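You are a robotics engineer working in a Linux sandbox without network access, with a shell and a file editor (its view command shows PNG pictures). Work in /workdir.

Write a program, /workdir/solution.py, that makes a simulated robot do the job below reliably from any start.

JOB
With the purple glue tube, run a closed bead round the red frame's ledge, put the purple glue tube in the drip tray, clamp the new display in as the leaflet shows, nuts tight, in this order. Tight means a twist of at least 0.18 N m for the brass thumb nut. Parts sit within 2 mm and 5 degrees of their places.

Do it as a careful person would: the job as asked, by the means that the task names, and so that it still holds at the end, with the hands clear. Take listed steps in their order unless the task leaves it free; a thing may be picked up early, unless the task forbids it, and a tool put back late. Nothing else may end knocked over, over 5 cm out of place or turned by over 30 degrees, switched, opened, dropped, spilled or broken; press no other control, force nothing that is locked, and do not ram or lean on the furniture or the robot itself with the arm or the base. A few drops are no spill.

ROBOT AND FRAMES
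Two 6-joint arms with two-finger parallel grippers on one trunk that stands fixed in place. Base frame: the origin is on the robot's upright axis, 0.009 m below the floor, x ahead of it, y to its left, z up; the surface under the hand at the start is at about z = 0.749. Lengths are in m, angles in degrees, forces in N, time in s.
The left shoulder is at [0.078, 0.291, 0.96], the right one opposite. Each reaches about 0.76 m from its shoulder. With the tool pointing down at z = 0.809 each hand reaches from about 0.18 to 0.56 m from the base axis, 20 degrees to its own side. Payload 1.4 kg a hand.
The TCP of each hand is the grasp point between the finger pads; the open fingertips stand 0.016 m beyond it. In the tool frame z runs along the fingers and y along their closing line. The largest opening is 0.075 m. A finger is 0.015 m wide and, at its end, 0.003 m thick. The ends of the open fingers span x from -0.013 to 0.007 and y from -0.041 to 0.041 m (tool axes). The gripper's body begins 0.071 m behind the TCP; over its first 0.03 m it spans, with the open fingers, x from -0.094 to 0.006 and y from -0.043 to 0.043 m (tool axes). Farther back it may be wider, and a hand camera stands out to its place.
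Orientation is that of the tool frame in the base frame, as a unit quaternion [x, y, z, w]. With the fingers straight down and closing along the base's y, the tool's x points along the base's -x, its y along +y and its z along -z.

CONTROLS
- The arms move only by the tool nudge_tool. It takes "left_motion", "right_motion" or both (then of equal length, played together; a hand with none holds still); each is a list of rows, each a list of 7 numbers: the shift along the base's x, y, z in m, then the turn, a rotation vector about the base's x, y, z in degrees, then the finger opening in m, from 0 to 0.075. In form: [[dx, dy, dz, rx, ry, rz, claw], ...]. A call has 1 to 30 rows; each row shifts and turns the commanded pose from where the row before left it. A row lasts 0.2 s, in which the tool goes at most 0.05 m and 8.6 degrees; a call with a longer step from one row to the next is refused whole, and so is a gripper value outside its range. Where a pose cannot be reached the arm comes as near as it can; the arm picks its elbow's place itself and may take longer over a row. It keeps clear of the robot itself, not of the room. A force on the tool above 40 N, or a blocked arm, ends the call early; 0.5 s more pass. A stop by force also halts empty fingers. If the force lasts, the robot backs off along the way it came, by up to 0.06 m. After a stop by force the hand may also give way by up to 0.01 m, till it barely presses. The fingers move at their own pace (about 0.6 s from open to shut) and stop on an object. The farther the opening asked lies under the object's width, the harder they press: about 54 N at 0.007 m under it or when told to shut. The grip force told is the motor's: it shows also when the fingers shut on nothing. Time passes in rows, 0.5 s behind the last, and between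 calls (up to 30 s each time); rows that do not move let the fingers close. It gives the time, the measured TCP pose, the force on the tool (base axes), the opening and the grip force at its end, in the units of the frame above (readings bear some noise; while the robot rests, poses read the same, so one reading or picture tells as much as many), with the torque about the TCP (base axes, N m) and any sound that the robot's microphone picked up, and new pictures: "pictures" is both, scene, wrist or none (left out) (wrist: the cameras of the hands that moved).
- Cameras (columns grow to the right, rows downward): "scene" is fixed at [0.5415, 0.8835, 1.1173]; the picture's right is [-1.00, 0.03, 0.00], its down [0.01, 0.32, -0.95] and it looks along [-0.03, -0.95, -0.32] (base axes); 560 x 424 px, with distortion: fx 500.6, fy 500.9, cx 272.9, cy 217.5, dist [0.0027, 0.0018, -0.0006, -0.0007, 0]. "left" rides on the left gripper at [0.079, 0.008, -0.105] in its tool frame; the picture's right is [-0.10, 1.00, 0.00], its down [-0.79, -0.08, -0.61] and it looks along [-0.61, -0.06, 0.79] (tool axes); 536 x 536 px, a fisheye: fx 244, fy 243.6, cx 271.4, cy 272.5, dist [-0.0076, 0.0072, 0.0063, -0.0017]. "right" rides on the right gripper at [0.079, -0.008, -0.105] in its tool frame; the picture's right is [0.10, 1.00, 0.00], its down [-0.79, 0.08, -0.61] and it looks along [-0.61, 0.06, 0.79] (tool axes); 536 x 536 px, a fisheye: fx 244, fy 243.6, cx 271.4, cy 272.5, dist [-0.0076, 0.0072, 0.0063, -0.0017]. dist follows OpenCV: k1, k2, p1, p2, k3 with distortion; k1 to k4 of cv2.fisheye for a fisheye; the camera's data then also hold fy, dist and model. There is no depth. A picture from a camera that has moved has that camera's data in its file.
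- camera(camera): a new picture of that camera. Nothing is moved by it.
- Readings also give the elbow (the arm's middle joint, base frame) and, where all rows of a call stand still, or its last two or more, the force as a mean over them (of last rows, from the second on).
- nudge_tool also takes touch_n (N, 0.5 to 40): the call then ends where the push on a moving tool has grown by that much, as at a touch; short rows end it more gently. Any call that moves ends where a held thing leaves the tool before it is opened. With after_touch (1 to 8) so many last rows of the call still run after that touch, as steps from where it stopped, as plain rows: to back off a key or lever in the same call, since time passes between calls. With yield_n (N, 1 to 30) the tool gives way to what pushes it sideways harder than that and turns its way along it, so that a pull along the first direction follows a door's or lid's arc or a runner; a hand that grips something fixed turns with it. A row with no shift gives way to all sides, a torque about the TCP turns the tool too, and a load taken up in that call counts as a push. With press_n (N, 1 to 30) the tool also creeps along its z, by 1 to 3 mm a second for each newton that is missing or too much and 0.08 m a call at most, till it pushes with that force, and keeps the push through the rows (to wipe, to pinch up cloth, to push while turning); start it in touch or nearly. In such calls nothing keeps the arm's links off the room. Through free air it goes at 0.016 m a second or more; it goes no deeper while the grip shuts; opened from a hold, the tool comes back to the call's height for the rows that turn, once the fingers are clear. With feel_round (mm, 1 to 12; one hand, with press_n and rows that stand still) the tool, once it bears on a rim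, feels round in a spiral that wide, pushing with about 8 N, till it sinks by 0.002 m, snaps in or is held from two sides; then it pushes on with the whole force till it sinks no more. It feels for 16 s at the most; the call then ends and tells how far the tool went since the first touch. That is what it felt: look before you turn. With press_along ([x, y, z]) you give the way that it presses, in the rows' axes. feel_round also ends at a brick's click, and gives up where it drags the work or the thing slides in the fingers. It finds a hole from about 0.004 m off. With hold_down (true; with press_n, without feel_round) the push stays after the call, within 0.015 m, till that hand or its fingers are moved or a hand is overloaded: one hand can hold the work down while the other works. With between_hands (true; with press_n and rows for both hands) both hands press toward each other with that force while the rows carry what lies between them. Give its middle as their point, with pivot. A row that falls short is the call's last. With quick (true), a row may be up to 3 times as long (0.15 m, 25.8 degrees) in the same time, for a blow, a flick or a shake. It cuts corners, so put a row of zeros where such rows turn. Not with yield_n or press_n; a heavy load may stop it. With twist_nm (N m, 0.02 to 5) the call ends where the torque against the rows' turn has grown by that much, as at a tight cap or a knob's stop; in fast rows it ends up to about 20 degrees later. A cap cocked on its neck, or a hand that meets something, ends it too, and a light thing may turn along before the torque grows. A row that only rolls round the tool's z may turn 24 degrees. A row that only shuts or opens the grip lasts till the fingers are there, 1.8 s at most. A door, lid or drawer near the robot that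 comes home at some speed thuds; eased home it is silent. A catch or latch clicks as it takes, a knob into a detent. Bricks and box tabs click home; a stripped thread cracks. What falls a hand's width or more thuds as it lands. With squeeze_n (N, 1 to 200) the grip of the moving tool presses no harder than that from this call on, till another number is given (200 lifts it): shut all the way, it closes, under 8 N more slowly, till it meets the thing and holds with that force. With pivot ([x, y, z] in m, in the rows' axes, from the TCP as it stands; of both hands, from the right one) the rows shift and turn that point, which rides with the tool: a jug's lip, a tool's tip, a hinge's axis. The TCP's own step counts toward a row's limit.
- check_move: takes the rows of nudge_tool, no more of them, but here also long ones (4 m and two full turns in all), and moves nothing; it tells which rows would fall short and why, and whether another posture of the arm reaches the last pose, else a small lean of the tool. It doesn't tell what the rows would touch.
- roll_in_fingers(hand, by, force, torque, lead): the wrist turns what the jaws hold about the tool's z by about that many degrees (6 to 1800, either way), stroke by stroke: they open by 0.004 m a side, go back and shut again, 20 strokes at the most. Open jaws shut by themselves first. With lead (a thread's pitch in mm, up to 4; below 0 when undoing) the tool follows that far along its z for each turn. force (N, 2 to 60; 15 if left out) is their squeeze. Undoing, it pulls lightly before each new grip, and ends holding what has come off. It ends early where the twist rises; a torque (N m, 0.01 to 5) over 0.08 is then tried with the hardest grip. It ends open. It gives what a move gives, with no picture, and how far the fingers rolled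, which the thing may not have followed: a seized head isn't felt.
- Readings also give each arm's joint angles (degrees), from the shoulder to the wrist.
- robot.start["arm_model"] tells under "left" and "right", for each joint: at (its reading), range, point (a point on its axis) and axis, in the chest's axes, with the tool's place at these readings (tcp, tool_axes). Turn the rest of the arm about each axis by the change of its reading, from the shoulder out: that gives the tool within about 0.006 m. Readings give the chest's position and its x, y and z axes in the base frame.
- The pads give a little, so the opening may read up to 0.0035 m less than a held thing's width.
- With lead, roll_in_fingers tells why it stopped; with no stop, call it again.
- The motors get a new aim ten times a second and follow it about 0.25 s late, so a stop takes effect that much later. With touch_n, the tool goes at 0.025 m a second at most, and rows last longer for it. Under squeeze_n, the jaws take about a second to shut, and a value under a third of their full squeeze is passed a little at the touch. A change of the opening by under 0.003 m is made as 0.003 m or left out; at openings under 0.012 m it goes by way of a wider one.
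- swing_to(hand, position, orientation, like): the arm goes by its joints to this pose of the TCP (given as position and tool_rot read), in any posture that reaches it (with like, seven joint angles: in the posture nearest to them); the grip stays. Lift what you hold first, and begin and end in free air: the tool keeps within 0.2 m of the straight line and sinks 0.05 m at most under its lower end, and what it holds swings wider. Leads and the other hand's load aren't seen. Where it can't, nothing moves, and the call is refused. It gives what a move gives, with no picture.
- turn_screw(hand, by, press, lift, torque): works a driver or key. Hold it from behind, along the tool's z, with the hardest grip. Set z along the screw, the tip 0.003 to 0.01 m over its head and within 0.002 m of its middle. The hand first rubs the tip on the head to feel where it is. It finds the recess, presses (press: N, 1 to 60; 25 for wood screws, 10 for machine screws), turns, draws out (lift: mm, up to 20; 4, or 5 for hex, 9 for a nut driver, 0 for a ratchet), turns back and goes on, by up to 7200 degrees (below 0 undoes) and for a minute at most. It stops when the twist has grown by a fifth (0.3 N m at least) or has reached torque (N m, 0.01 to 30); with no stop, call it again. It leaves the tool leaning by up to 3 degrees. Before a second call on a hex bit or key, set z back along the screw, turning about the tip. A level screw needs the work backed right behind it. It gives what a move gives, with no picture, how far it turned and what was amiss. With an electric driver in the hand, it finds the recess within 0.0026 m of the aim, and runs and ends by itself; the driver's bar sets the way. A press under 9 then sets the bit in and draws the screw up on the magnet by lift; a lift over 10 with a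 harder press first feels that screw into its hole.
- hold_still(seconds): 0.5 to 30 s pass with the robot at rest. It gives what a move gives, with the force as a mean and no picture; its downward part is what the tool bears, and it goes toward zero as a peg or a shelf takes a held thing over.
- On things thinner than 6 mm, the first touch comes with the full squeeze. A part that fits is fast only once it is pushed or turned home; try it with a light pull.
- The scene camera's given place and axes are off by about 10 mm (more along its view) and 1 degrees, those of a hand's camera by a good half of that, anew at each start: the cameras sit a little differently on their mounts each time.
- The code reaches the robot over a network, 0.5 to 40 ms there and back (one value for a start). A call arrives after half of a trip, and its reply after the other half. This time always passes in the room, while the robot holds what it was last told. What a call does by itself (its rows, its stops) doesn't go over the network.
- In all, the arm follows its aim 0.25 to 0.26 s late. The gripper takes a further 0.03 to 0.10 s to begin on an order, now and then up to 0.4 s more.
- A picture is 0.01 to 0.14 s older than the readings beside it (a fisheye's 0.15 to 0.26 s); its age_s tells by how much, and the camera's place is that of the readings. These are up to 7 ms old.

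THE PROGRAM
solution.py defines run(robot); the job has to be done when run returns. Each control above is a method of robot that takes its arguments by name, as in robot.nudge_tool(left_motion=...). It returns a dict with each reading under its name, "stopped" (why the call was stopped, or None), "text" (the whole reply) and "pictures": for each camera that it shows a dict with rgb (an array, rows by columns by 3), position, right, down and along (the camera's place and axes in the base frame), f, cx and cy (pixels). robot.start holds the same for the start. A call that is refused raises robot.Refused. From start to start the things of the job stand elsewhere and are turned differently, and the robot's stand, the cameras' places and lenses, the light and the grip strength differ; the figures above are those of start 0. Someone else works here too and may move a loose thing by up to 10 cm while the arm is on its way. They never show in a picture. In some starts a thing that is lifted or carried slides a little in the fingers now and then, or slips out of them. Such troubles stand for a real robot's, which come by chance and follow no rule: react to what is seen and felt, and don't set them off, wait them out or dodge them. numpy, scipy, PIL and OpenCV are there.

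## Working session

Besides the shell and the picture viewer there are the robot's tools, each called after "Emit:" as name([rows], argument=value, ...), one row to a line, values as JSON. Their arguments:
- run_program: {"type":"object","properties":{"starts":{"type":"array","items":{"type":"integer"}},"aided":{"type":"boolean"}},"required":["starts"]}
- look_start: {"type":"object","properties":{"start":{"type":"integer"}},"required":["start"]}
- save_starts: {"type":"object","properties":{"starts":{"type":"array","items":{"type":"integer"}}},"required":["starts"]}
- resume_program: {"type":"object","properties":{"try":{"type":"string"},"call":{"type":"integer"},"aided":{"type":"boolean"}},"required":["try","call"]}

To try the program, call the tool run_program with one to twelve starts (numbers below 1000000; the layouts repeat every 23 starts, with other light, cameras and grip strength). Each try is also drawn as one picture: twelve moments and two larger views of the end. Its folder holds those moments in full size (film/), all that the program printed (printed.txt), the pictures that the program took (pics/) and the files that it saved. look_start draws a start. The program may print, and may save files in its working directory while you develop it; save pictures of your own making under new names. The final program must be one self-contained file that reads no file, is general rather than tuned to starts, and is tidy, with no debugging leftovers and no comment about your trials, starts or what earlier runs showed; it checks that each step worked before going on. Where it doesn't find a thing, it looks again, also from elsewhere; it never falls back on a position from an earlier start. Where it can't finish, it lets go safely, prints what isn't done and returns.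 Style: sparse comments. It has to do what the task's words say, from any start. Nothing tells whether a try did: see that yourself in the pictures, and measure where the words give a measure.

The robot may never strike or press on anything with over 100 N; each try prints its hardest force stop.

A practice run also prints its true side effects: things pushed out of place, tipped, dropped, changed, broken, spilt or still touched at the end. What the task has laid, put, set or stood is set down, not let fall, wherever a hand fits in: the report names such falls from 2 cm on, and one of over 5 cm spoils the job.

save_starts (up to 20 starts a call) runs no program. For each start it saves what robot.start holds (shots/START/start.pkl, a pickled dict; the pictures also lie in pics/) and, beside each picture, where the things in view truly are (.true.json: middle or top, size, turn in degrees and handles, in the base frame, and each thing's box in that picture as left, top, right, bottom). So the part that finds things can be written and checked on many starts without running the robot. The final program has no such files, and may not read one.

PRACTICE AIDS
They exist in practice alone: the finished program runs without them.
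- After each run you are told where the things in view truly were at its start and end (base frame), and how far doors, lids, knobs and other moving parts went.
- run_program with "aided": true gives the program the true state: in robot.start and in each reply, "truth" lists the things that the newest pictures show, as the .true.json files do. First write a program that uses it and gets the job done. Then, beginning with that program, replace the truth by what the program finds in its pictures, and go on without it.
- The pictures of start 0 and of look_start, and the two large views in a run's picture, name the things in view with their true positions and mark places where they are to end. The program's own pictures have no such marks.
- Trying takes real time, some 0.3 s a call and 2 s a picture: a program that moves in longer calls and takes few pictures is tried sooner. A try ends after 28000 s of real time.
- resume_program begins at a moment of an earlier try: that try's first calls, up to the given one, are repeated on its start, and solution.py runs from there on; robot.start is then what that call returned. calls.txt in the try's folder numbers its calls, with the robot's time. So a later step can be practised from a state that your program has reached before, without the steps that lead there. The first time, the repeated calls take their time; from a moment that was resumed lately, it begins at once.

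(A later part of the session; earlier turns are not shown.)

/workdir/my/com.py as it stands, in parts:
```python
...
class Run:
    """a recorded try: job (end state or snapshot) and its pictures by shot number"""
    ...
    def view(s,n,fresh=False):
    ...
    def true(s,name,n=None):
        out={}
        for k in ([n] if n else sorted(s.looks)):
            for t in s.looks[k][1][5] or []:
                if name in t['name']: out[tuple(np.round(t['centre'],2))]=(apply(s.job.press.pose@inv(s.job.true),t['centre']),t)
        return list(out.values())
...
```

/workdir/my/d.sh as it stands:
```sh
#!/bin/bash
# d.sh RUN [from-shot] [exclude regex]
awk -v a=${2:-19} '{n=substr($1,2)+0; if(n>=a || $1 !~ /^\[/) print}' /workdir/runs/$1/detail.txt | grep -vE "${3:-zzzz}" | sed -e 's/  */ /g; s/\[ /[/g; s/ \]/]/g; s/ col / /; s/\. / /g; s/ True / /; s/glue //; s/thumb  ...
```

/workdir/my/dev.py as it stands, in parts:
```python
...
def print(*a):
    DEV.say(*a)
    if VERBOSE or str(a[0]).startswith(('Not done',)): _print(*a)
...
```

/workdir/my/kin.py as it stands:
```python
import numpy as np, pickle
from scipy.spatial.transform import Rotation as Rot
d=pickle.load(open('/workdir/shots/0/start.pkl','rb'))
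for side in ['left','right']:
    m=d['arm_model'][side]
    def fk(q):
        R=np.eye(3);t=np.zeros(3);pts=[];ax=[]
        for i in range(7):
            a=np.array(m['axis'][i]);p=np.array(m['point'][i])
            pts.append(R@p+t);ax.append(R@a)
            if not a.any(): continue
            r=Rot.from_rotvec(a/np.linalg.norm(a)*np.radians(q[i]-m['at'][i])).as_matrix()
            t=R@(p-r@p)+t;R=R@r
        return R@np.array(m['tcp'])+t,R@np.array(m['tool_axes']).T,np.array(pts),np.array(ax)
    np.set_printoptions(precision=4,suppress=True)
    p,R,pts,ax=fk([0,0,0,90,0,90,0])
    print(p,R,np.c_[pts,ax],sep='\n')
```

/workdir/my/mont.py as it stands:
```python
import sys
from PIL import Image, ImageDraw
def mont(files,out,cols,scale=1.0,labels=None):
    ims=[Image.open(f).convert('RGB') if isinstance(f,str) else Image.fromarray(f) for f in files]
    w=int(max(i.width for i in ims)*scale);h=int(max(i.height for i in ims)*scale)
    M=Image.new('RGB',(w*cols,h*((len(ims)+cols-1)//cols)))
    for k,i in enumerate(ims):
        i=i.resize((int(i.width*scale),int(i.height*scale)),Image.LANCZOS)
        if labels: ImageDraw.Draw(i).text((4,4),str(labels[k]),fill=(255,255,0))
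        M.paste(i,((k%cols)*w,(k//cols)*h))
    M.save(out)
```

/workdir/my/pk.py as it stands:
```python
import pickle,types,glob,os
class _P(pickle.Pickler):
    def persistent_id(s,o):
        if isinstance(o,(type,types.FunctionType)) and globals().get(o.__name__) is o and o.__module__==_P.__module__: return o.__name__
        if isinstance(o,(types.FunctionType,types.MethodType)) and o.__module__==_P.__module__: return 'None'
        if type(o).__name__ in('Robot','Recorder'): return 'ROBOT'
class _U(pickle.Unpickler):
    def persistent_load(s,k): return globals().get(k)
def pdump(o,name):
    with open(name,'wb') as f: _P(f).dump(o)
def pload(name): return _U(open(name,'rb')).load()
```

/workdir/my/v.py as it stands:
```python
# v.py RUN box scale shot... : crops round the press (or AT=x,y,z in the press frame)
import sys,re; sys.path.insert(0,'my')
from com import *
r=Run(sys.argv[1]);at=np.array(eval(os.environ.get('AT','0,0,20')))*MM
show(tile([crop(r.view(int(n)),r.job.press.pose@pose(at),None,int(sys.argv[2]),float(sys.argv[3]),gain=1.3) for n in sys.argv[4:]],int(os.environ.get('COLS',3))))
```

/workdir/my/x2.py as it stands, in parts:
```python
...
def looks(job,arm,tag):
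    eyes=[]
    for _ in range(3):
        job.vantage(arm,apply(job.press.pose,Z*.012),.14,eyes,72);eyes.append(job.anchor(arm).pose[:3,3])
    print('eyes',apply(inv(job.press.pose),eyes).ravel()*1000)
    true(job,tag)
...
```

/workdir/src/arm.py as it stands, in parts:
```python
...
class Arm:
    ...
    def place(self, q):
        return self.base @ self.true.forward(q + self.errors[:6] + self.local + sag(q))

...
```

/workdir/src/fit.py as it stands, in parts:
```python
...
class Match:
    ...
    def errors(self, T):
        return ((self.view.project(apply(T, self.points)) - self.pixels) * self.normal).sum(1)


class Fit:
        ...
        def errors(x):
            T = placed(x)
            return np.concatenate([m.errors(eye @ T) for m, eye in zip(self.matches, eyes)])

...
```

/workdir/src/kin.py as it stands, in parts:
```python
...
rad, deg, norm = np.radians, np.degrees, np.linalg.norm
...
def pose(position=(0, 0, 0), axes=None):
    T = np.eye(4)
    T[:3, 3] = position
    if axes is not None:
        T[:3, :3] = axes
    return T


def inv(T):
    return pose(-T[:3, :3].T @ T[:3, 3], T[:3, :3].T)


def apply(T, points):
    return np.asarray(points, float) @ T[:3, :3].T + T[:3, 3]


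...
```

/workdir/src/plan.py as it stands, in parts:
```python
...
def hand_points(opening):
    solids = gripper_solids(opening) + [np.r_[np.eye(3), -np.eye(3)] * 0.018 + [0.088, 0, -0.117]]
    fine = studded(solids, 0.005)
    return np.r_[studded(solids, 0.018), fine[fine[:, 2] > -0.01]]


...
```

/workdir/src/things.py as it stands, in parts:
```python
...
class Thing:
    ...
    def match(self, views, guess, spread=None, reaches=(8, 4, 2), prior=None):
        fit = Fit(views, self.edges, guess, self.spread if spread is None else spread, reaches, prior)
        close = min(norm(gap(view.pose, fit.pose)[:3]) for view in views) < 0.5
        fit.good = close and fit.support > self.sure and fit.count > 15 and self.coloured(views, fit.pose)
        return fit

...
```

```bash
cd /workdir && cat my/tr.py; cat my/com.py | head -60; python my/tr.py 044_start46 255 312 red new rub cle | tail -30
```

```text
# tr.py RUN from to name... : truth of things (press frame, mm) whenever it changes
import sys,re; sys.path.insert(0,'my')
from com import *
r=Run(sys.argv[1]);last={}
for n in sorted(r.looks):
    for name in sys.argv[4:]:
        for k,(p,t) in enumerate(r.true(name,n)):
            p=apply(inv(r.job.press.pose),p)*1000;L=last.setdefault(name,[])
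            if all(norm(p-q)>1.6 for q in L):
                L.append(p)
                if int(sys.argv[2])<=n<=int(sys.argv[3]): print(f'[{n}]{name}',*p.round().astype(int),end='; ')
print()
import pickle,sys
sys.path.insert(0,'/workdir/my')
from plot import *
from mont import mont
for f in ['kin','cam','fit','grip','arm','press','tube','parts','scan','things','plan','look','hands','job']: exec(open(f'/workdir/src/{f}.py').read())
exec(open('/workdir/my/pk.py').read())
np.set_printoptions(precision=2,suppress=True,linewidth=170)
def ortho(v,T,w,h,res,z=0,how=cv2.INTER_CUBIC):
    # T: object->camera ; columns = -y, rows = -x
    yy,xx=np.meshgrid(-np.arange(-w/2,w/2+res/2,res),-np.arange(-h/2,h/2+res/2,res))
    return np.clip(v.sample(v.rgb,v.project(apply(T,np.stack([xx,yy,xx*0+z],-1))),how),0,255)
def load6(s):
    st,L=pickle.load(open(f'/workdir/runs/006_start{s}/log.pkl','rb'))
    V=[]
    for side in L:
        for l in L[side]:
            if l[0]=='view':
                v=View(l[2]['pictures'][side]);v.side=side;v.o=l[2];v.cmd=l[1];V.append(v)
    tr={t['name']:t for t in st['truth']}
    return st,V,tr
def draw(v,T,edges=None,m=None,s=3,box=None,gain=1.0,flip=True,pts=None):
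    if edges is not None and m is None: m=Match(v,T,edges,2)
    if callable(edges): edges=edges(inv(T)[:3,3])
    uv=np.zeros((0,2))
    if edges is not None:
        eye=inv(T)[:3,3];facing=((eye-edges['at'])*edges['out']).sum(1)>0
        uv=v.project(apply(T,edges['at']-np.outer(edges['drop']*facing,Z)))
    uv2=v.project(apply(T,pts)) if pts is not None else np.zeros((0,2))
    if box is None: box=(0,0,v.rgb.shape[1],v.rgb.shape[0])
    elif np.isscalar(box):
        a=np.r_[uv,uv2];c=(a.min(0)+a.max(0))/2;x0,y0=np.clip(c-box/2,0,np.array(v.rgb.shape[1::-1])-box).astype(int);box=(x0,y0,x0+box,y0+box)
    x0,y0,x1,y1=box
    im=v.rgb*gain
    im=im+(v.usable==0)[...,None]*np.array([0,0,25],np.float32)
    im=cv2.resize(im[y0:y1,x0:x1],None,fx=s,fy=s,interpolation=cv2.INTER_CUBIC).clip(0,255).astype(np.uint8)
    def dot(p,c,r=1): cv2.circle(im,tuple(int(a) for a in ((p-[x0,y0]+.5)*s-.5)*16),int(r*13),c,-1,cv2.LINE_AA,4)
    good=np.zeros(len(uv),bool)
    if m is not None and len(m.found)==len(uv): good[m.found]=abs(m.errors(T))<.9
    for p,g in zip(uv,good): dot(p,(0,255,255) if g else (255,0,255))
    for p in uv2: dot(p,(255,255,0),1.5)
    return im[::-1,::-1].copy() if flip and v.fisheye else im
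def nominal(side):
    s=1 if side=='left' else -1
    A=np.array([[-.0977*s,.9952,0],[-.7872,-.0772*s,-.612],[-.609,-.0598*s,.791]]).T
    return pose((.0795,.0078*s,-.105),rot(rotvec(A)))
def toolpose(o,side): return pose(o[side+'_position'],Rotation.from_quat(o[side+'_tool_rot']).as_matrix())
def mounts(st): return {s:find_mount(View(st['pictures'][s]),s,toolpose(st,s),st[s+'_opening'])[0] for s in['left','right']}
def balance(v):
    c=np.median(v.rgb[455:490,255:290].reshape(-1,3),0);c=v.rgb[455:490,255:290].reshape(-1,3).mean(0)
    v.rgb=v.rgb*(c.mean()/c).astype(np.float32);return c
def loadrun(name,f='log.pkl'):
    st,d,r=pload(f'/workdir/runs/{name}/{f}')
    V={}
    for side in d:
        V[side]=[]
        for l in d[side]['log']:
            if isinstance(l[0],str):
                v=View(l[-1]['pictures'][side]);v.q,v.aim,v.tool,v.opening=l[1:5];v.H=d[side]['mount'];v.C=v.tool@v.H;v.truth=l[-1].get('truth');v.side=side
                hide(v,inv(v.H),gripper_solids(v.opening));V[side].append(v)
    return st,d,r,V
[256]rub -4 0 29; [258]rub 1 0 19; [260]rub 0 1 12; [269]cle 2 -1 76; [271]cle 2 -1 63; [273]cle 0 1 54; [275]cle 0 0 56; [279]cle 1 0 48; [281]cle 0 0 38; [283]cle 1 0 33; [306]red -3 0 6; [306]new -3 -1 9; [306]rub -10 1 14; [306]cle 1 0 35; 
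```

```bash
cd /workdir && for s in 48 51 57 59 60 61 63 68; do echo -n "$s: "; python - <<EOF
import sys; sys.path.insert(0,'my')
from com import *
r=Run('044_start$s')
import re
steps=[(int(m[1]),int(m[2])) for l in open('runs/044_start$s/detail.txt') if (m:=re.match(r'\[(\d+)\] == step (\d+)',l))]
for name in ('red','rub','cle'):
    out=[]
    for n,k in steps:
        if k in (5,7,9,11,13,14):
            for m in range(n,n-8,-1):
                t=r.true(name,m) if m in r.looks else []
                if t: out.append(' '.join(str(int(round(x))) for x in apply(inv(r.job.press.pose),t[0][0])*1000));break
    print(name,'|'.join(out),end='  ')
print()
EOF
done; python my/v.py 044_start46 536 1.3 305 306
```

```text
48: red -1 1 4|-1 1 4|-1 1 4|-1 1 4|-1 1 4|-1 1 4  rub 0 1 12|-1 1 12|-1 1 12|-1 1 12|-1 1 12|-1 1 12  cle 0 1 33|-1 1 33|-1 1 33|-1 1 33|-1 1 33|-1 1 33  
51: red 0 -1 4|0 -1 4|0 -1 4|0 -1 4|0 -1 4|0 -1 4  rub 0 0 11|0 -1 12|0 -1 12|-1 0 12|-1 0 12|-1 0 11  cle -1 -1 33|0 -1 33|0 -1 33|-1 -1 33|-1 -1 33|-1 -1 33  
57: red 0 0 4|0 0 4|0 0 4|0 0 4|0 0 4|0 0 4  rub 0 0 12|0 0 12|0 0 12|0 0 12|0 0 12|0 0 12  cle 1 0 33|1 0 33|1 0 33|1 0 33|1 0 33|1 0 33  
59: red 0 0 4|0 0 4|0 0 4|1 -1 4|1 -1 4|1 0 4  rub 1 1 11|1 0 11|1 0 11|1 -1 11|1 -1 11|1 -1 11  cle 1 0 33|1 -1 33|1 -1 33|1 -1 33|1 -1 33|1 -1 33  
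60: red 0 0 4|0 0 4|0 0 4|0 0 4|0 0 4|0 0 4  rub 1 0 12|1 0 12|1 0 12|1 0 12|1 0 12|1 0 12  cle 1 -1 33|1 -1 33|1 -1 33|1 -1 33|1 -1 33|1 0 33  
61: red 0 1 4|0 0 4|0 0 4|0 0 4|0 0 4|0 0 4  rub 0 1 11|-1 -1 11|-1 -1 11|-1 -1 11|-1 -1 11|-1 -1 11  cle 1 1 33|1 -1 33|1 -1 33|1 -1 33|1 -1 33|1 0 33  
63: red -1 1 4|0 0 4|0 0 4|-1 0 4|-1 0 4|-1 0 4  rub 0 0 12|0 -1 12|0 -1 12|-1 -1 12|-1 -1 12|-1 -1 12  cle 1 1 33|1 0 33|1 0 33|-1 0 33|-1 0 33|-1 0 33  
68: red 0 0 4|0 -1 4|0 -1 4|-1 -1 4|-1 -1 4|-1 -1 4  rub 0 -1 12|0 -2 12|0 -2 12|-2 -2 12|-2 -2 12|-2 -2 12  cle 1 -1 33|1 -1 34|1 -1 34|-1 -1 34|0 -1 34|0 -1 33  
```

View /workdir/my/m0.png

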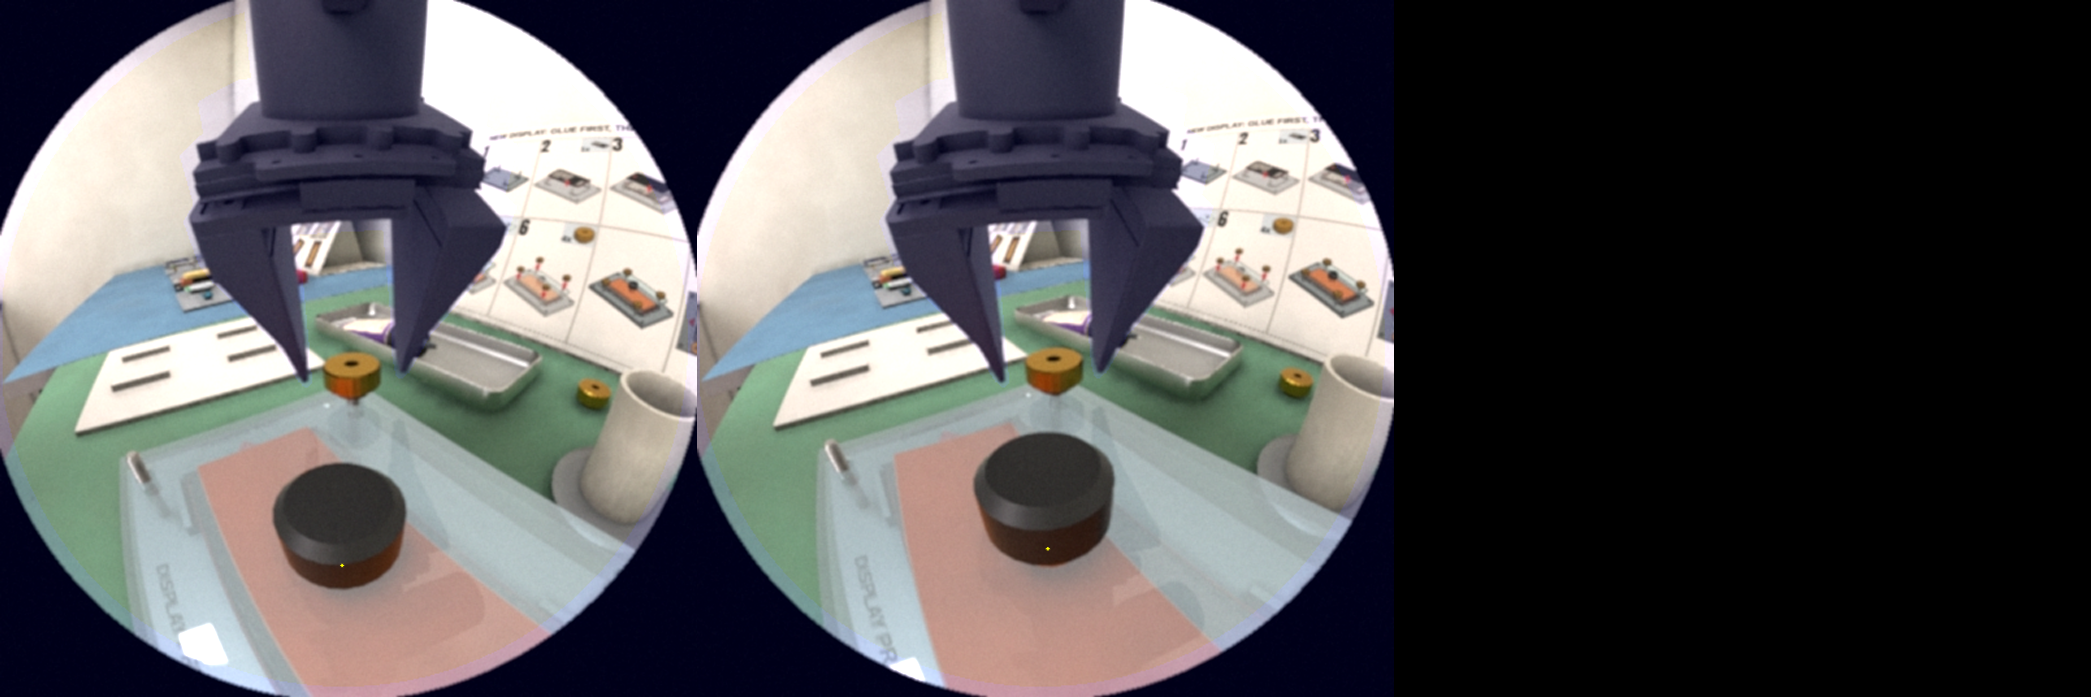

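```bash
cd /workdir && cat my/e.sh my/sb.sh; grep -n "== step 11" runs/044_start50/detail.txt; tail -32 runs/044_start50/detail.txt | cut -c1-190; echo; my/e.sh 044_start62 286 296 | cut -c1-230 | head -24
```

```text
#!/bin/bash
# e.sh RUN from to [exclude]
/workdir/my/d.sh $1 $2 "${4:-zzzz}" | awk -v b=$3 '{n=substr($1,2)+0; if(n<=b) print}' | sed -E 's/ \[[0-9]+ [0-9.]+\] ERR/ ERR/' | cut -c1-135
#!/bin/bash
for d in /workdir/runs/$1_*; do echo -n "$(basename $d | sed 's/.*start//'): "; grep -E "Setback|>>|shunt|Traceback" $d/detail.txt | sed -E 's/Setback: (the )?//; s/shunt.*/shunt/; s/ +/ /g; s/(glue|thumb|rubber|press) //g' | cut -c1-90 | awk '{n=$1;$1="";if($0==p)printf "%s",n;else printf " |%s%s",$0,n;p=$0}'; echo; done
905:[359] == step 11 thumb nut 3 down to the plate True 2360.3 cpu 187
[364]    >> left hand out of reach, approached as far as the arm can: row 10 (row 10: the arm would meet the robot's body; short by 0.003 m and 5.0 degrees)
[364] Setback: a move of the left arm was cut short (out of reach).
[364] choose thumb nut left cost 0.3 q [-62.  32.  29.  26.   1.  14.]
[365] refit thumb nut 74 0.77 True d [ 0.2  0.6 -0.4  0.4  5.4 -0. ] at [-167.5  -37.7  -12.1    0.2    5.4    2.4] col [65. 69.] ERR [-0.2  1.  -0.1]
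[365]    >> left hand out of reach, approached as far as the arm can: row 11 (row 11: the arm would meet the robot's body; short by 0.004 m and 7.0 degrees)
[365] Setback: a move of the left arm was cut short (out of reach).
[365] choose thumb nut left cost 0.3 q [-62.  32.  29.  26.   1.  14.]
[366] refit thumb nut 88 0.92 True d [-0.7 -1.4  0.5  1.4  1.7  0. ] at [-168.1  -39.1  -11.6    1.4    1.7    2.4] col [76. 77.] ERR [-1.2 -0.6  0.4]
[366]    >> left hand out of reach, approached as far as the arm can: row 3 (row 3: the arm would meet the robot's body; short by 0.016 m and 0.0 degrees)
[366] Setback: a move of the left arm was cut short (out of reach).
[366] choose thumb nut left cost 0.3 q [-62.  32.  28.  26.   1.  14.]
[367] refit thumb nut 91 0.94 True d [-0.  -0.2  0.4  2.1  2.   0. ] at [-168.2  -39.3  -11.2    2.1    2.1    2.4] col [76. 76.] ERR [-1.2 -0.9  0.8]
[367]    >> left hand out of reach, approached as far as the arm can: row 3 (row 3: the arm would meet the robot's body; short by 0.015 m and 0.0 degrees)
[367] Setback: a move of the left arm was cut short (out of reach).
[367] choose thumb nut left cost 0.3 q [-62.  32.  28.  26.   1.  14.]
[368] refit thumb nut 90 0.93 True d [-0.  -0.2  0.3  2.4  2.  -0. ] at [-168.2  -39.5  -10.9    2.3    2.1    2.5] col [75. 77.] ERR [-1.2 -1.1  1.1]
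[368]    >> left hand out of reach, approached as far as the arm can: row 3 (row 3: the arm would meet the robot's body; short by 0.011 m and 0.0 degrees)
[368] Setback: a move of the left arm was cut short (out of reach).
[368] choose thumb nut left cost 0.3 q [-62.  32.  28.  26.   1.  14.]
[369] refit thumb nut 91 0.94 True d [-0.3 -0.1  0.1  2.3  2.6 -0. ] at [-168.5  -39.6  -10.9    2.2    2.7    2.5] col [75. 76.] ERR [-1.5 -1.1  1.1]
[369]    >> left hand out of reach, approached as far as the arm can: row 3 (row 3: the arm would meet the robot's body; short by 0.015 m and 0.0 degrees)
[369] Setback: a move of the left arm was cut short (out of reach).
[369] choose thumb nut left cost 0.3 q [-62.  32.  28.  26.   1.  13.]
[370] refit thumb nut 83 0.86 True d [ 0.1 -0.3  0.1  1.8  3.   0. ] at [-168.4  -39.9  -10.7    1.8    3.1    2.6] col [76. 78.] ERR [-1.3 -1.3  1.3]
[370]    >> left hand out of reach, approached as far as the arm can: row 3 (row 3: the arm would meet the robot's body; short by 0.015 m and 0.0 degrees)
[370] Setback: a move of the left arm was cut short (out of reach).
[370] choose thumb nut left cost 0.3 q [-62.  32.  28.  26.   1.  13.]
[371] refit thumb nut 90 0.93 True d [ 0.   0.   0.2  1.6  2.7 -0. ] at [-168.3  -39.8  -10.5    1.5    2.7    2.6] col [75. 77.] ERR [-1.3 -1.3  1.5]
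[371]    >> left hand out of reach, approached as far as the arm can: row 3 (row 3: the arm would meet the robot's body; short by 0.011 m and 0.0 degrees)
[371] Setback: a move of the left arm was cut short (out of reach).
[371] == step 12 thumb nut 4 onto its stud False 2541.5 cpu 200
[371] Not done: thumb nut 4 onto its stud

[286] anchor left 222 0.57 [-0.5 1.9 2.5]
[287] anchor right 342 0.63 [0.3 0.5 0.]
[287] measure8 plate 306 0.68 d [-0 0 0 0.1 0 0.] at [0.2 0.6 15.7 0 -0.1 -179.9] ERR [0.3 -0.4 -1.1]
[287] thread [0.3 0.6 -6.3]
[288] anchor left 244 0.60 [-0 0.3 0.8]
[289] anchor right 385 0.67 [-0 -0.2 -0.7]
[289] refit plate 424 0.75 d [0.4 0.8 0.3 0 0.3 -0.1] at [0.3 0.9 15.8 0.4 0 179.9] ERR [0.5 -0.1 -0.]
[289] check plate [-0.3 -0.9 0.3 0 -0.3 -0.1]
[289] == step 5 the plate over the studs 1309.8 cpu 114
[289] choose nut left cost 3.4 q [-68 40 20 17 14 113.]
[290] refit nut 58 0.83 d [0.8 0.3 1 -5.4 -2.8 -1.7] at [-73.5 -81.7 -8.9 -8.4 -22.2 5.5] ERR [1 0.2 -1.5]
[291] refit nut 62 0.64 d [-0.5 -1.3 0.2 -0.2 0 0.1] at [-73.9 -83.1 -8.7 -8.6 -22.2 5.6] ERR [0.7 -1.2 -1.3]
[291] refit nut 96 0.57 d [0.1 -0 -0.8 -1.8 0.1 -0.8] at [-73.8 -83.1 -9.5 -10.5 -22.1 5.2] ERR [0.7 -0.9 -2.1]
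[292] refit nut 61 0.63 d [-0.3 -0.6 -0 0.1 -0 0.] at [-74.1 -83.7 -9.5 -10.4 -22.1 5.2] ERR [0.5 -1.5 -2.1]
[292] gripped nut 0.0260 30.9
[292] bring cost 0.1 [-25 47 -13 55 -1 -78.]
[292] >> left hand out of reach, approached as far as the arm can: row 3 (row 3: the arm would meet the robot's body; short by 0.008 m 
[292] Setback: a move of the left arm was cut short (out of reach).
[292] choose nut left cost 0.1 q False
[292] bring cost 0.1 [-25 47 -13 55 -1 -78.]
[292] >> left hand out of reach, approached as far as the arm can: row 1 (row 1: the arm would meet the robot's body; short by 0.005 m 
[292] Setback: a move of the left arm was cut short (out of reach).
[292] choose nut left cost 0.1 q False
[292] bring cost 0.1 [-25 47 -13 55 -1 -78.]
```

```bash
cd /workdir && my/e.sh 044_start64 290 332 | cut -c1-190 | head -70; python my/tr.py 044_start64 285 340 nut
```

```text
[290] anchor right 237 0.63 [0.5 0.9 0.1]
[290] measure8 plate 406 0.85 d [-0 -0.1 0.1 -0 -0 -0.] at [0.6 0.6 15.9 -0.6 -0.1 -180.] ERR [-0.1 -0.5 -0.9]
[290] thread [0.7 0.5 -6.1]
[291] anchor left 388 0.73 [-0.2 0 0.1]
[292] anchor right 269 0.67 [-0.2 -0.9 0.4]
[292] refit plate 515 0.90 d [0.8 0.3 0 0.2 0.1 0.1] at [0.7 0.4 15.5 -0.3 0.3 -179.9] ERR [-0.1 -0.7 -0.3]
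[292] check plate [-0.7 -0.4 0 -0.2 -0.2 0.1]
[292] == step 5 the plate over the studs 1555.4 cpu 123
[292] choose nut left cost 1.0 q [-54 41 22 -10 35 -25.]
[293] refit nut 66 0.69 d [2.4 -1.3 0.9 -4.6 -5.4 -1.8] at [-72.5 4.4 -8.6 -1.5 -25.6 6.5] ERR [1.4 -0.6 -1.2]
[294] refit nut 69 0.72 d [-3.3 -0.4 -0 -0.4 -1.4 0.1] at [-75.7 3.6 -8.6 -1.8 -27 6.6] ERR [-2 -1.4 -1.3]
[294] refit nut 140 0.67 d [3.3 -0.6 -0.3 0.6 -5.1 0.7] at [-72.3 3.4 -8.8 -0.7 -32.1 6.9] ERR [0.9 -1.7 -1.9]
[295] refit nut 78 0.81 d [0.7 -0.3 0.5 0.2 -0 0.1] at [-71.6 3.2 -8.4 -0.4 -32.1 6.9] ERR [1.6 -2 -1.4]
[295] gripped nut 0.0248 31.4
[295] bring cost 0.1 [-32 52 -22 30 6 -7.]
[295] >> heard: thud, thud
[295] >> stopped in row 8 (left hand): the held thing left the tool; the commanded pose is now the measured one
[295] Setback: the nut slipped out of the fingers.
[299] spot nut 197 0.91 d [0 0 0 -2.6 4.3 0.1] at [-26.1 -150.1 6.1 -2.9 4.1 7.5] ERR [-4 -1.7 11.]
[299] choose nut right cost 2.9 q [15 29 30 5 2 -0.]
[300] refit nut 71 0.74 d [3.5 10.9 -1.3 0.7 -0.3 -0.] at [-24.1 -138.9 4.7 0.7 -0.3 7.4] ERR [-2.5 9.1 9.7]
[301] refit nut 25 0.26 False d [-0.6 -9 -0.2 0.1 0.1 -0.1] at [-23.6 -147.9 4.5 0.1 0.1 7.4] ERR [-1.9 0.2 9.5]
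[301] Setback: the nut is not where it was.
[305] spot nut 125 0.43 d [0 0 0 0 0 0.] at [-129.8 -39.2 5.1 -45.8 51.4 79.2] ERR [-1.5 -6.4 12.3]
[305] choose nut left cost 1.3 q [-38 40 30 -10 -22 -102.]
[306] refit nut 26 0.37 False d [3.9 1.6 -3.8 0.7 6.3 -12.2] at [-126.2 -37.1 1.3 -35.2 59.5 71.4] ERR [3.8 -4.6 8.3]
[306] Setback: the nut is not where it was.
[310] spot nut 276 0.99 d [0 0 0 -1.5 -0.8 -0.] at [-27 -151.5 5.4 -1.5 -0.9 7.5] ERR [-5.5 -3.2 10.4]
[310] choose nut right cost 2.9 q [17 29 30 6 -6 14.]
[311] refit nut 18 0.19 False d [-1.2 2 -0.1 -1.4 -4.4 -0.] at [-28.4 -149.6 5.4 -1.1 -4.5 7.6] ERR [-7.4 -1.5 10.3]
[311] Setback: the nut is not where it was.
[327] spot nut 337 0.56 d [0 0 0 0 0 0.] at [306.3 -416 45.5 32 44.7 -71.6] ERR [356.1 -48.2 53.8]
[327] Setback: no hand can get at the nut.
[327] Setback: no hand can get at the nut.
[327] Setback: no hand can get at the nut.
[327] Setback: no hand can get at the nut.
[327] == step 6 nut 1 onto its stud False 1818.0 cpu 217
[327] Not done: nut 1 onto its stud
[296]nut -322 -1 -702; 
```

```bash
cd /workdir && cat my/lg.py; python my/lg.py 044_start64 295 296 30 | tail -22; cat src/kin.py | sed -n 50,113p; cat src/grip.py | head -22
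```

```text
# lg.py RUN from to: calls between two shots: lowest fingertip (press frame), force
import sys,re; sys.path.insert(0,'my')
from com import *
r=Run(sys.argv[1]);n0,n1=map(int,sys.argv[2:4]);a,l0=r.looks[n0];v=r.view(n0);fix=v.tool@inv(a.place(v.q));on=False;out=[]
for l in a.log:
    if isinstance(l[0],str): on=n0<=l[4]<n1;continue
    if on:
        T=inv(r.job.press.pose)@fix@a.place(l[3]);P=apply(T,hand_points(round(l[2][a.side+'_opening'],3)))
        out.append('%s%d z%.0f F%s'%('o' if l[1]>.01 else 'c',len(l[0]),P[:,2].min()*1000,','.join('%.0f'%f for f in l[2][a.side+'_contact_force'])))
print(' | '.join(out[-int(sys.argv[4]):]))
o4 z-23 F-1,0,0 | o4 z-23 F0,-1,-1 | o4 z-23 F-1,1,-0 | o4 z-23 F-1,-1,-1 | o4 z-25 F-0,1,-0 | o4 z-28 F-1,0,-0 | o4 z-32 F-0,0,-0 | c4 z-32 F-1,1,-0 | c4 z-32 F-0,1,0 | c2 z-32 F-0,0,-0 | c10 z-4 F1,-2,-2 | c8 z80 F0,0,0 | c22 z222 F0,-2,-2 | o30 z58 F-3,4,0
    return v / norm(v, axis=-1, keepdims=True)


def metric(spread):
    return np.r_[np.multiply(spread[:3], MM), rad(spread[3:])]


def wrap(angle, period=2 * np.pi):
    return (angle + period / 2) % period - period / 2


# -------------------------------------------------------------- kinematics

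class Chain:
    """Closed-form kinematics of one arm: yaw, three pitches, wrist yaw, roll."""

    SHOULDER, UPPER, FORE, FORE_UP, WRIST, HAND, CRANK = 0.02, 0.264, 0.245, 0.06, 0.074, 0.1662, 0.044
    TOOL = np.array([[0.0, 0, 1], [0, 1, 0], [-1, 0, 0]])
    LOW = rad([-140, -80, -72, -86, -86, -116])
    HIGH = rad([140, 112, 80, 86, 86, 116])

    def __init__(self, side, start):
        self.side = side
        self.sign = np.array([-1, 1, 1, 1, 1, -1] if side == "left" else [1, 1, 1, 1, -1, 1])
        points = start["arm_model"][side]["point"]
        self.foot = np.array([*points[0][:2], points[1][2]]) + start["chest position"]

    def joints(self, reply):
        told = np.delete(reply[self.side + "_joint angles"], 2) - [0, 0, 90, 0, 90, 0]
        return rad(told) * self.sign

    def links(self, q):
        R = rot(Z * q[0])
        shoulder = self.foot + R[:, 0] * self.SHOULDER
        R = R @ rot(Y * q[1])
        elbow = shoulder + R[:, 2] * self.UPPER
        R = R @ rot(Y * q[2])
        crook = elbow + R[:, 2] * self.FORE_UP
        wrist = crook + R[:, 0] * self.FORE
        R = R @ rot(Y * q[3])
        knuckle = wrist + R[:, 0] * self.WRIST
        motor = knuckle + R[:, 2] * 0.06
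        R = R @ rot(Z * q[4]) @ rot(X * q[5])
        return [shoulder, elbow, crook, wrist, motor, knuckle], pose(knuckle + R @ [self.HAND, 0, -self.CRANK], R @ self.TOOL)

    def forward(self, q):
        return self.links(q)[1]

    def inverse(self, T):
        w = T[:3, 3] - self.HAND * T[:3, 2] - self.CRANK * T[:3, 0] - self.foot
        yaw = math.atan2(w[1], w[0])
        M = rot(-Z * yaw) @ T[:3, :3] @ self.TOOL.T
        pitch = math.atan2(-M[2, 0], M[0, 0])
        r = math.hypot(w[0], w[1]) - self.SHOULDER - self.WRIST * math.cos(pitch)
        h = w[2] + self.WRIST * math.sin(pitch)
        fore = math.hypot(self.FORE, self.FORE_UP)
        c = (r * r + h * h - self.UPPER ** 2 - fore ** 2) / (2 * self.UPPER * fore)
        if abs(c) > 1:
            return None
        bend = math.acos(c)
        lift = math.atan2(r, h) - math.atan2(fore * math.sin(bend), self.UPPER + fore * c)
        elbow = bend - math.atan2(self.FORE, self.FORE_UP)
        return np.array([yaw, lift, elbow, pitch - lift - elbow,
                         math.asin(np.clip(M[1, 0], -1, 1)), math.atan2(-M[1, 2], M[1, 1])])


# ------------------------------------------------------------- the gripper

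OPEN = 0.075
FINGER_BACK = np.array([[6.2, 1.3, 16], [6.2, 2.9, 13.05], [6.25, 7.5, -12.5], [6.4, 10.7, -20.55], [6.45, 22.35, -48.3]]) * MM
FINGER_PAD = np.array([[-5.35, 0.1, 14.4], [-17.5, 0.05, 0.2], [-35.3, 1.3, -19.2]]) * MM
PLAIN_ROOT = np.array([[6.25, 25.25, -54.6], [6.3, 25.2, -62.7], [-24.2, 24.55, -63.1]]) * MM
RACK_ROOT = np.array([[5.8, 23.75, -52.7], [5.4, 24.15, -70.6], [-25.4, 26.2, -69.3]]) * MM
RACK = np.array([[7.1, -10, -64.9], [7.1, -27, -64.9]]) * MM
MOTOR = np.array([[-35.55, 27.3, -100], [-35.55, 27.3, -125]]) * MM


def gripper_edges(side, opening):
    rack = 1 if side == "left" else -1
    parts = [strand((RACK + Y * opening / 2) * [1, rack, 1], Z, LIGHT)]
    for s in (1, -1):
        root = RACK_ROOT if s == rack else PLAIN_ROOT
        for line, out in ((FINGER_BACK, Y), (root, Y), (FINGER_PAD, -Y)):
            parts.append(strand((line + Y * opening / 2) * [1, s, 1], s * out, LIGHT))
        parts.append(strand(MOTOR * [1, s, 1], s * Y, LIGHT))
    return np.concatenate(parts)
```

```bash
cd /workdir && grep -h -B3 -A1 "slipped out" runs/0[34]*/detail.txt | grep -E "slipped|heard|stopped" | cut -c1-120 | awk '{print}' | head -40; grep -l "slipped out" runs/0[234]*/detail.txt; ls runs | wc -l
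```

```text
[27] Setback: a move of the left arm was cut short (stopped in row 14 (left hand): the held thing left the tool; the com
[27] Setback: the display slipped out of the fingers.
[37]    >> stopped in row 18 (left hand): the held thing left the tool; the commanded pose is now the measured one
[37] Setback: the rubber pad slipped out of the fingers.
[127]    >> stopped in row 6 (right hand): the held thing left the tool; the commanded pose is now the measured one
[127] Setback: the thumb nut slipped out of the fingers.
[33]    >> stopped in row 5 (left hand): the held thing left the tool; the commanded pose is now the measured one
[33] Setback: the glue tube slipped out of the fingers.
[21]    >> stopped in row 13 (left hand): the held thing left the tool; the commanded pose is now the measured one
[21] Setback: the glue tube slipped out of the fingers.
[257]    >> stopped in row 18 (left hand): the held thing left the tool; the commanded pose is now the measured one
[257] Setback: the glue tube slipped out of the fingers.
[421] Setback: the glue tube slipped out of the fingers.
[333]    >> stopped in row 8 (right hand): the held thing left the tool; the commanded pose is now the measured one
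[333] Setback: the thumb nut slipped out of the fingers.
[241]    >> stopped in row 5 (left hand): the held thing left the tool; the commanded pose is now the measured one
[241] Setback: the display slipped out of the fingers.
[295]    >> heard: thud, thud
[295]    >> stopped in row 8 (left hand): the held thing left the tool; the commanded pose is now the measured one
[295] Setback: the thumb nut slipped out of the fingers.
[308]    >> stopped in row 7 (left hand): the held thing left the tool; the commanded pose is now the measured one
[308] Setback: the thumb nut slipped out of the fingers.
[386]    >> stopped in row 6 (right hand): the held thing left the tool; the commanded pose is now the measured one
[386] Setback: the thumb nut slipped out of the fingers.
runs/035_start16/detail.txt
runs/039_start16/detail.txt
runs/040_start17/detail.txt
runs/041_start18/detail.txt
runs/043_start10/detail.txt
runs/043_start2/detail.txt
runs/044_start50/detail.txt
runs/044_start64/detail.txt
runs/044_start68/detail.txt
121
```

```bash
cd /workdir && sed -n '/^class Run/,$p' my/com.py; cat my/stub.py my/smoke.py; cat > my/ch.py <<'EOF'
# ch.py glob: highest TCP height (mm over table) and seconds of each carry
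import sys,glob; sys.path.insert(0,'my')
from com import *
for d in sorted(glob.glob('runs/'+sys.argv[1])):
    job=pload(d+'/end.pkl');out=[]
    for a in job.arms:
        n=0;top=None
        for l in a.log:
            if isinstance(l[0],str): n=l[4];continue
            if l[1]==0 and l[2][a.side+'_opening']>.008:
                z=a.place(l[3])[2,3]-job.table
                if top is None: top=[n,z,l[2][a.side+'_opening']]
                top[1]=max(top[1],z);top[2]=l[2][a.side+'_opening']
            elif top:
                if top[1]>.085: out.append((top[0],f'{top[0]}:{top[2]*1000:.0f}w{top[1]*1000:.0f}'))
                top=None
    print(d[-7:],*[o for _,o in sorted(out)])
EOF
python my/ch.py '044_start*'
```

```text
class Run:
    """a recorded try: job (end state or snapshot) and its pictures by shot number"""
    def __init__(s,name,snap='end'):
        import glob
        s.dir=glob.glob(f'/workdir/runs/{name}')[0];s.job=pload(f'{s.dir}/end.pkl');s.looks={}
        for a in s.job.arms:
            for l in a.log:
                if isinstance(l[0],str): s.looks[l[4]]=(a,l)
        s.files=sorted((f for f in glob.glob(s.dir+'/pics/*.png') if not os.path.basename(f).startswith('000_') and 'scene' not in f),key=lambda f:int(os.path.basename(f).split('_')[0]))
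        s.first=max(s.looks)-len(s.files)+1
        if snap!='end': s.job=pload(f'{s.dir}/{snap}.pkl')
    def view(s,n,fresh=False):
        import json
        a,l=s.looks[n];f=s.files[n-s.first];d=json.load(open(f[:-3]+'json'));d['rgb']=cv2.imread(f)[...,::-1]
        v=View(d);v.q,v.arm,v.opening,v.truth,v.load=l[1],a,l[2],l[5],l[6]
        v.pose=l[7] if len(l)>7 else l[3]
        if fresh:
            loc=a.local;a.local=loc*0;v.pose=a.place(v.q)@a.mount;a.local=loc
        v.tool=v.pose@inv(a.mount)
        return v.without(v.tool,gripper_solids(l[2]))
    def true(s,name,n=None):
        out={}
        for k in ([n] if n else sorted(s.looks)):
            for t in s.looks[k][1][5] or []:
                if name in t['name']: out[tuple(np.round(t['centre'],2))]=(apply(s.job.press.pose@inv(s.job.true),t['centre']),t)
        return list(out.values())
def crop(v,T,edges=None,box=100,s=3,pts=None,gain=1.):
    return draw(v,inv(v.pose)@T,edges,box=box,s=s,pts=pts if edges is not None or pts is not None else np.zeros((1,3)),gain=gain)
def tile(ims,cols):
    h=max(i.shape[0] for i in ims);w=max(i.shape[1] for i in ims);ims=[np.pad(i,((0,h-i.shape[0]),(0,w-i.shape[1]),(0,0))) for i in ims]
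    ims+=[ims[0]*0]*(-len(ims)%cols);return np.vstack([np.hstack(ims[k:k+cols]) for k in range(0,len(ims),cols)])
def stub(job):
    job.dry=job.dry[:6]
    def spot(thing,*a,**k):
        thing.lost=False
        return True
    job.spot=spot
    tt=job.tube_in_tray
    def intray(): tt();job.tube.lost=False;return True
    job.tube_in_tray=intray
    g=job.gaps
    def gaps(*a): g(*a);return []
    job.gaps=gaps
    if os.environ.get('TUMBLE'):
        rng=np.random.default_rng(int(job.press.pose[0,3]*1e4))
        for n in job.nuts[1:]:
            if n.pose is not None: n.home=n.pose;n.pose=pose([*n.pose[:2,3],job.table])@(Nut.on_rim(rng.uniform(0,360)) if rng.random()<.65 else pose(Z*.014,rot(Y*np.pi)))
    gg=job.gauge
    def gauge(a,nut):
        P=nut.pose;gg(a,nut);nut.pose=P;return job.press.pose[2,3]+.035-P[2,3]
    job.gauge=gauge
    h=job.hidden_rim;n=[0]
    def hid(a):
        h(a);n[0]+=1;return RIM[:8*(n[0]==1)]
    job.hidden_rim=hid
# whole job on a stand-in robot with stubbed vision: catches crashes and planning gaps
exec(open('/workdir/my/com.py').read())
import os,json,glob;os.makedirs(f'/tmp/smoke{sys.argv[1]}',exist_ok=True);os.chdir(f'/tmp/smoke{sys.argv[1]}')
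VERBOSE=0;exec(open('/workdir/my/dev.py').read())
RealFit=Fit;seenfit=set()
class Fit:
    def __init__(s,views,edges,guess,spread,reaches=(6,3,2),prior=None):
        key=(sys._getframe(1).f_lineno,sys._getframe(2).f_lineno,sys._getframe(3).f_lineno)
        if key not in seenfit: seenfit.add(key);RealFit(views,edges,guess,spread,reaches[:1],prior)
        s.pose=guess if prior is None else prior;s.count=300;s.support=.95;s.cover=np.eye(6)*1e-8;s.matches=[]
Thing.coloured=lambda *a:True
class Sim:
    class Refused(Exception): pass
    def __init__(s,st):
        s.start=st;s.ch={k:Chain(k,st) for k in('left','right')};s.q={k:c.joints(st) for k,c in s.ch.items()};s.c=dict(s.q);s.aim={k:toolpose(st,k) for k in s.q};s.op={k:.075 for k in s.q};s.t=0;s.sq=200
    def reply(s):
        r={'clock':s.t,'stopped':None,'text':'clock: 0'}
        for k,q in s.q.items():
            T=s.ch[k].forward(q);r.update({k+'_position':T[:3,3].tolist(),k+'_tool_rot':Rotation.from_matrix(T[:3,:3]).as_quat().tolist(),k+'_joint angles':np.insert(deg(q*s.ch[k].sign)+[0,0,90,0,90,0],2,0).tolist(),k+'_opening':s.op[k],k+'_finger_force':s.sq*.87,k+'_moment':[0,0,.6*(s.sq>=40 and s.op[k]<.03 and s.turned)],k+'_contact_force':[0,0,0]})
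        return r
    turned=False
    def nudge_tool(s,**kw):
        s.sq=kw.get('squeeze_n',s.sq)
        for k in s.q:
            rows=kw.get(k+'_motion')
            if not rows: continue
            assert len(rows)<=30;json.dumps(kw)
            for r in rows+[[0]*6+rows[-1][6:]]*3:
                assert norm(r[:3])<=.05 and norm(r[3:6])<=8.6 and 0<=r[6]<=.075,r
                A=s.aim[k];s.aim[k]=pose(A[:3,3]+r[:3],rot(rad(r[3:6]))@A[:3,:3]);c=s.ch[k].inverse(s.aim[k]);s.c[k]=s.c[k]+.7*(c-s.c[k])
                m=s.c[k]-Friction.USUAL[0];s.q[k]=np.clip(s.q[k],m-Friction.USUAL[1]+(JOINTS==0)*Arm.PLAY,m+Friction.USUAL[1]-(JOINTS==0)*Arm.PLAY)
            s.t+=.2*len(rows)+.5;a=s.job.arms[k=='right'];th=min((t for t in s.job.things if hasattr(t,'width')),key=lambda t:t.distance(a.tool[None,:3,3])+.005*(t in s.job.fitted[:3]))
            s.op[k]=max(rows[-1][6],((a.load or th).width-.001)*(rows[-1][6]<.01));s.turned=abs(sum(r[5] for r in rows))>4 or s.turned and rows[-1][6]<.01
        return s.reply()
    def swing_to(s,hand,position,orientation,like): s.aim[hand]=pose(position,Rotation.from_quat(orientation).as_matrix());return s.reply()
    def hold_still(s,seconds): s.t+=seconds;return s.reply()
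    def camera(s,camera): return {'pictures':s.start['pictures']}
def world(s):
    st=pickle.load(open(f'/workdir/shots/{s}/start.pkl','rb'));rb=Sim(st);T=[]
    for f in sorted(glob.glob(f'/workdir/shots/{s}/pics/*.true.json')):
        d=json.load(open(f));T+=d if isinstance(d,list) else d['things']
    job=rb.job=Job(rb);tr={t['name']:t for t in T}
    def put(th,t,h,dy): th.pose=pose(np.array(t.get('centre',t.get('top')))-Z*h,rot(Z*rad(t['yaw']+dy)));th.lost=False
    put(job.press,tr['red frame'],.004,180);put(job.tube,tr['purple glue tube'],.0765,0);put(job.stand,tr['purple glue tube'],.0885,0);put(job.tray,tr['drip'],.004,0)
    put(job.display,tr['new display'],.0015,180);put(job.pad,tr['rubber press pad'],.004,90);put(job.plate,tr['clear press plate'],.0172,90)
    N={tuple(t['centre']):t for t in T if 'nut' in t['name']}
    for n,t in zip(job.nuts,N.values()): put(n,t,.007,0)
    job.table=job.press.pose[2,3]+TABLE_Z
    for a in job.arms: job.park(a)
    job.floor=job.table+.006;g=job.ground=Ground.__new__(Ground);g.bare=Ground.GRID[...,0]>job.press.pose[0,3]-.17;g.dull=g.bare&False
    def spot(thing,*a,**k): thing.lost=False;return True
    job.spot=spot
    for a in job.arms: a.calibrate=lambda m:None
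    if 'stub' in globals(): stub(job)
    return job
if os.path.exists('/workdir/my/stub.py'): exec(open('/workdir/my/stub.py').read())
def recorded(name):
    R=Run(name,'s0');job=R.job;k=int(name.split('start')[1]);st=pickle.load(open(f'/workdir/shots/{k if k<32 else k%23}/start.pkl','rb'));rb=Sim(st);rb.job=job
    if getattr(job,'ground',None) is None: job.ground=Ground([R.view(n,True) for n in range(1,19)],job.table)
    for a in job.arms:
        a.calls=0;a.robot=rb;a.lens=View(st['pictures'][a.side]);a.lens.pose=a.mount;rb.q[a.side]=rb.c[a.side]=a.q;rb.aim[a.side]=a.aim;a.calibrate=lambda m:None
    for t in job.things: t.hand=None;t.seen=[]
    job.true=None;stub(job);return job
for s in sys.argv[1:]:
    t0=time.time();job=world(int(s)) if s.isdigit() else recorded(s);out=[];DEV.say('#### layout',s)
    for k,(name,step) in enumerate(job.steps()):
        if k==0: continue
        if k>int(os.environ.get('LAST',99)): break
        try:
            step()
            out.append(f'{job.arms[0].robot.t:.0f}')
        except Setback as e: out.append(f'FAIL {k} {e}');break
    _print(s,' '.join(out),'cpu',round(time.time()-t0),flush=True)
start46 21:16w192 233:67w105 255:53w138 268:29w130 289:25w88 328:25w88
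start48 21:16w197 606:53w108 619:29w125 644:25w96 660:25w86 676:25w88 708:25w105
start50 21:16w197 250:54w109 265:29w134 284:24w100 302:24w86 340:25w88
start51 21:18w192 267:54w108 278:29w107 307:25w104 331:25w98 353:24w86 372:25w86
start57 21:17w194 247:54w112 262:29w126 287:24w107 307:25w88 323:25w120 326:25w107
start59 21:14w197 873:67w106 884:54w105 895:29w158 924:29w96 981:25w88 1021:25w92 1049:24w92 1052:24w86
start60 21:18w192 253:29w127 272:24w89 288:24w86 306:25w100 326:24w100
start61 21:17w200 557:67w107 568:53w109 581:29w147 602:25w100 626:25w88 642:25w87 680:25w100
start62 21:18w196 258:54w110 271:29w100
start63 21:17w195 569:67w109 580:54w112 591:29w105 610:25w101 626:25w86 644:25w134 664:25w108
start64 21:17w196 263:54w111 274:29w159
start68 21:16w203 255:67w109 268:53w111 281:29w131 321:24w123 324:25w130 342:25w98 358:25w89 393:25w105
```

```bash
cd /workdir && python - <<'EOF'
import sys; sys.path.insert(0,'my')
from com import *
r=Run('044_start64');job=r.job;P=inv(job.press.pose)
print('table',job.table,job.press.pose[:3,3],job.true[:3,3])
for n in (293,294,295,296,297,298,299,300,301):
    a,l=r.looks[n];v=r.view(n);T=P@v.tool;pts=apply(T,hand_points(.042))
    print(n,a.side,T[:3,3]*1000,'z',T[:3,2],'low',pts[pts[:,2].argmin()]*1000,deg(v.q).round())
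for p,t in r.true('nut',293)+r.true('nut',299): print(apply(P,p)*1000,t['centre'],t.get('size'))
for a in job.arms: print(a.side,deg(a.errors[:6]),a.errors[6:9]*1000,deg(a.errors[9:11]),a.errors[11]*1000,deg(a.local),len(a.sightings))
j=Run('044_start64','s5').job
for n in j.nuts: print(n.lost,(P@n.pose)[:3,2:].T.ravel()*[1,1,1,1000,1000,1000])
EOF
```

```text
table 0.7504558455368238 [ 0.49 -0.03  0.76] [ 0.48 -0.04  0.76]
293 left [-74.19  21.14  87.68] z [-0.21 -0.48 -0.85] low [-55.1    9.22  70.79] [-36.  47. -21.  62. -31.  86.]
294 left [-86.53   6.98  38.27] z [ 0.82 -0.07 -0.57] low [-241.49   29.59   18.25] [-54.  35.  30. -20.  35. -21.]
295 left [-87.18   3.19  19.42] z [ 0.88 -0.05 -0.47] low [-239.15   23.55  -18.22] [-56.  40.  32. -34.  42. -19.]
296 right [ -58.81 -182.59   84.64] z [-0.3   0.42 -0.86] low [ -77.04 -192.93   69.09] [-4. 48. -9. 73. 28. 51.]
297 right [ -63.15 -185.66   85.33] z [-0.31  0.43 -0.85] low [ -81.83 -195.72   70.14] [-4. 48. -8. 74. 28. 51.]
298 right [ -64.23 -185.28   85.01] z [-0.31  0.43 -0.85] low [ -82.86 -195.36   69.76] [-4. 47. -8. 73. 28. 52.]
299 right [ -67.33 -183.22   87.23] z [-0.32  0.43 -0.85] low [ -52.21 -168.25   72.12] [-4. 47. -7. 74. 28. 52.]
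300 right [ -24.68 -133.27   73.52] z [ 0.09 -0.27 -0.96] low [ -46.35 -138.41   56.32] [ 18.  39.  -4.  61. -14.  98.]
301 right [ -28.67 -142.15   58.43] z [ 0.45  0.2  -0.87] low [ -17.65 -161.48   41.2 ] [16. 25. 27. 12.  3.  0.]
[-76.94   4.98  -1.  ] [0.404, -0.026, 0.757] [0.026, 0.026, 0.014]
[ -48.27 -373.09   -4.  ] [0.393, -0.405, 0.754] [0.026, 0.026, 0.014]
[ -21.64 -148.07    2.  ] [0.443, -0.184, 0.76] [0.026, 0.026, 0.014]
[-126.93  -26.41   -4.  ] [0.351, -0.052, 0.754] [0.026, 0.026, 0.014]
[-321.7    -0.63 -702.  ] [0.16, -0.006, 0.056] [0.026, 0.026, 0.014]
[ -48.27 -373.09   -4.  ] [0.393, -0.405, 0.754] [0.026, 0.026, 0.014]
[ -21.64 -148.07    2.  ] [0.443, -0.184, 0.76] [0.026, 0.026, 0.014]
[-127.93  -26.52   -4.  ] [0.35, -0.052, 0.754] [0.026, 0.026, 0.014]
left [-1.14  0.58 -0.54 -0.95 -1.96 -2.26] [11.68 27.19  2.14] [ 0.15 -0.99] -0.3037140985636322 [ 0. -0. -0. -0. -0.  0.] 13
right [-0.78  0.45  0.1  -4.23 -2.01  0.18] [-14.44  23.87   7.95] [ 0.32 -0.99] -1.9984379046187837 [-0.  0.  0. -0.  0.  0.] 10
False [   0.      0.      1.    -19.72 -149.69   -6.95]
False [   0.      0.      1.   -127.57  -26.7   -12.58]
False [   0.      0.      1.    -46.59 -374.53  -11.71]
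False [ -0.34  -0.07   0.94 -75.08   5.37  -9.42]
```

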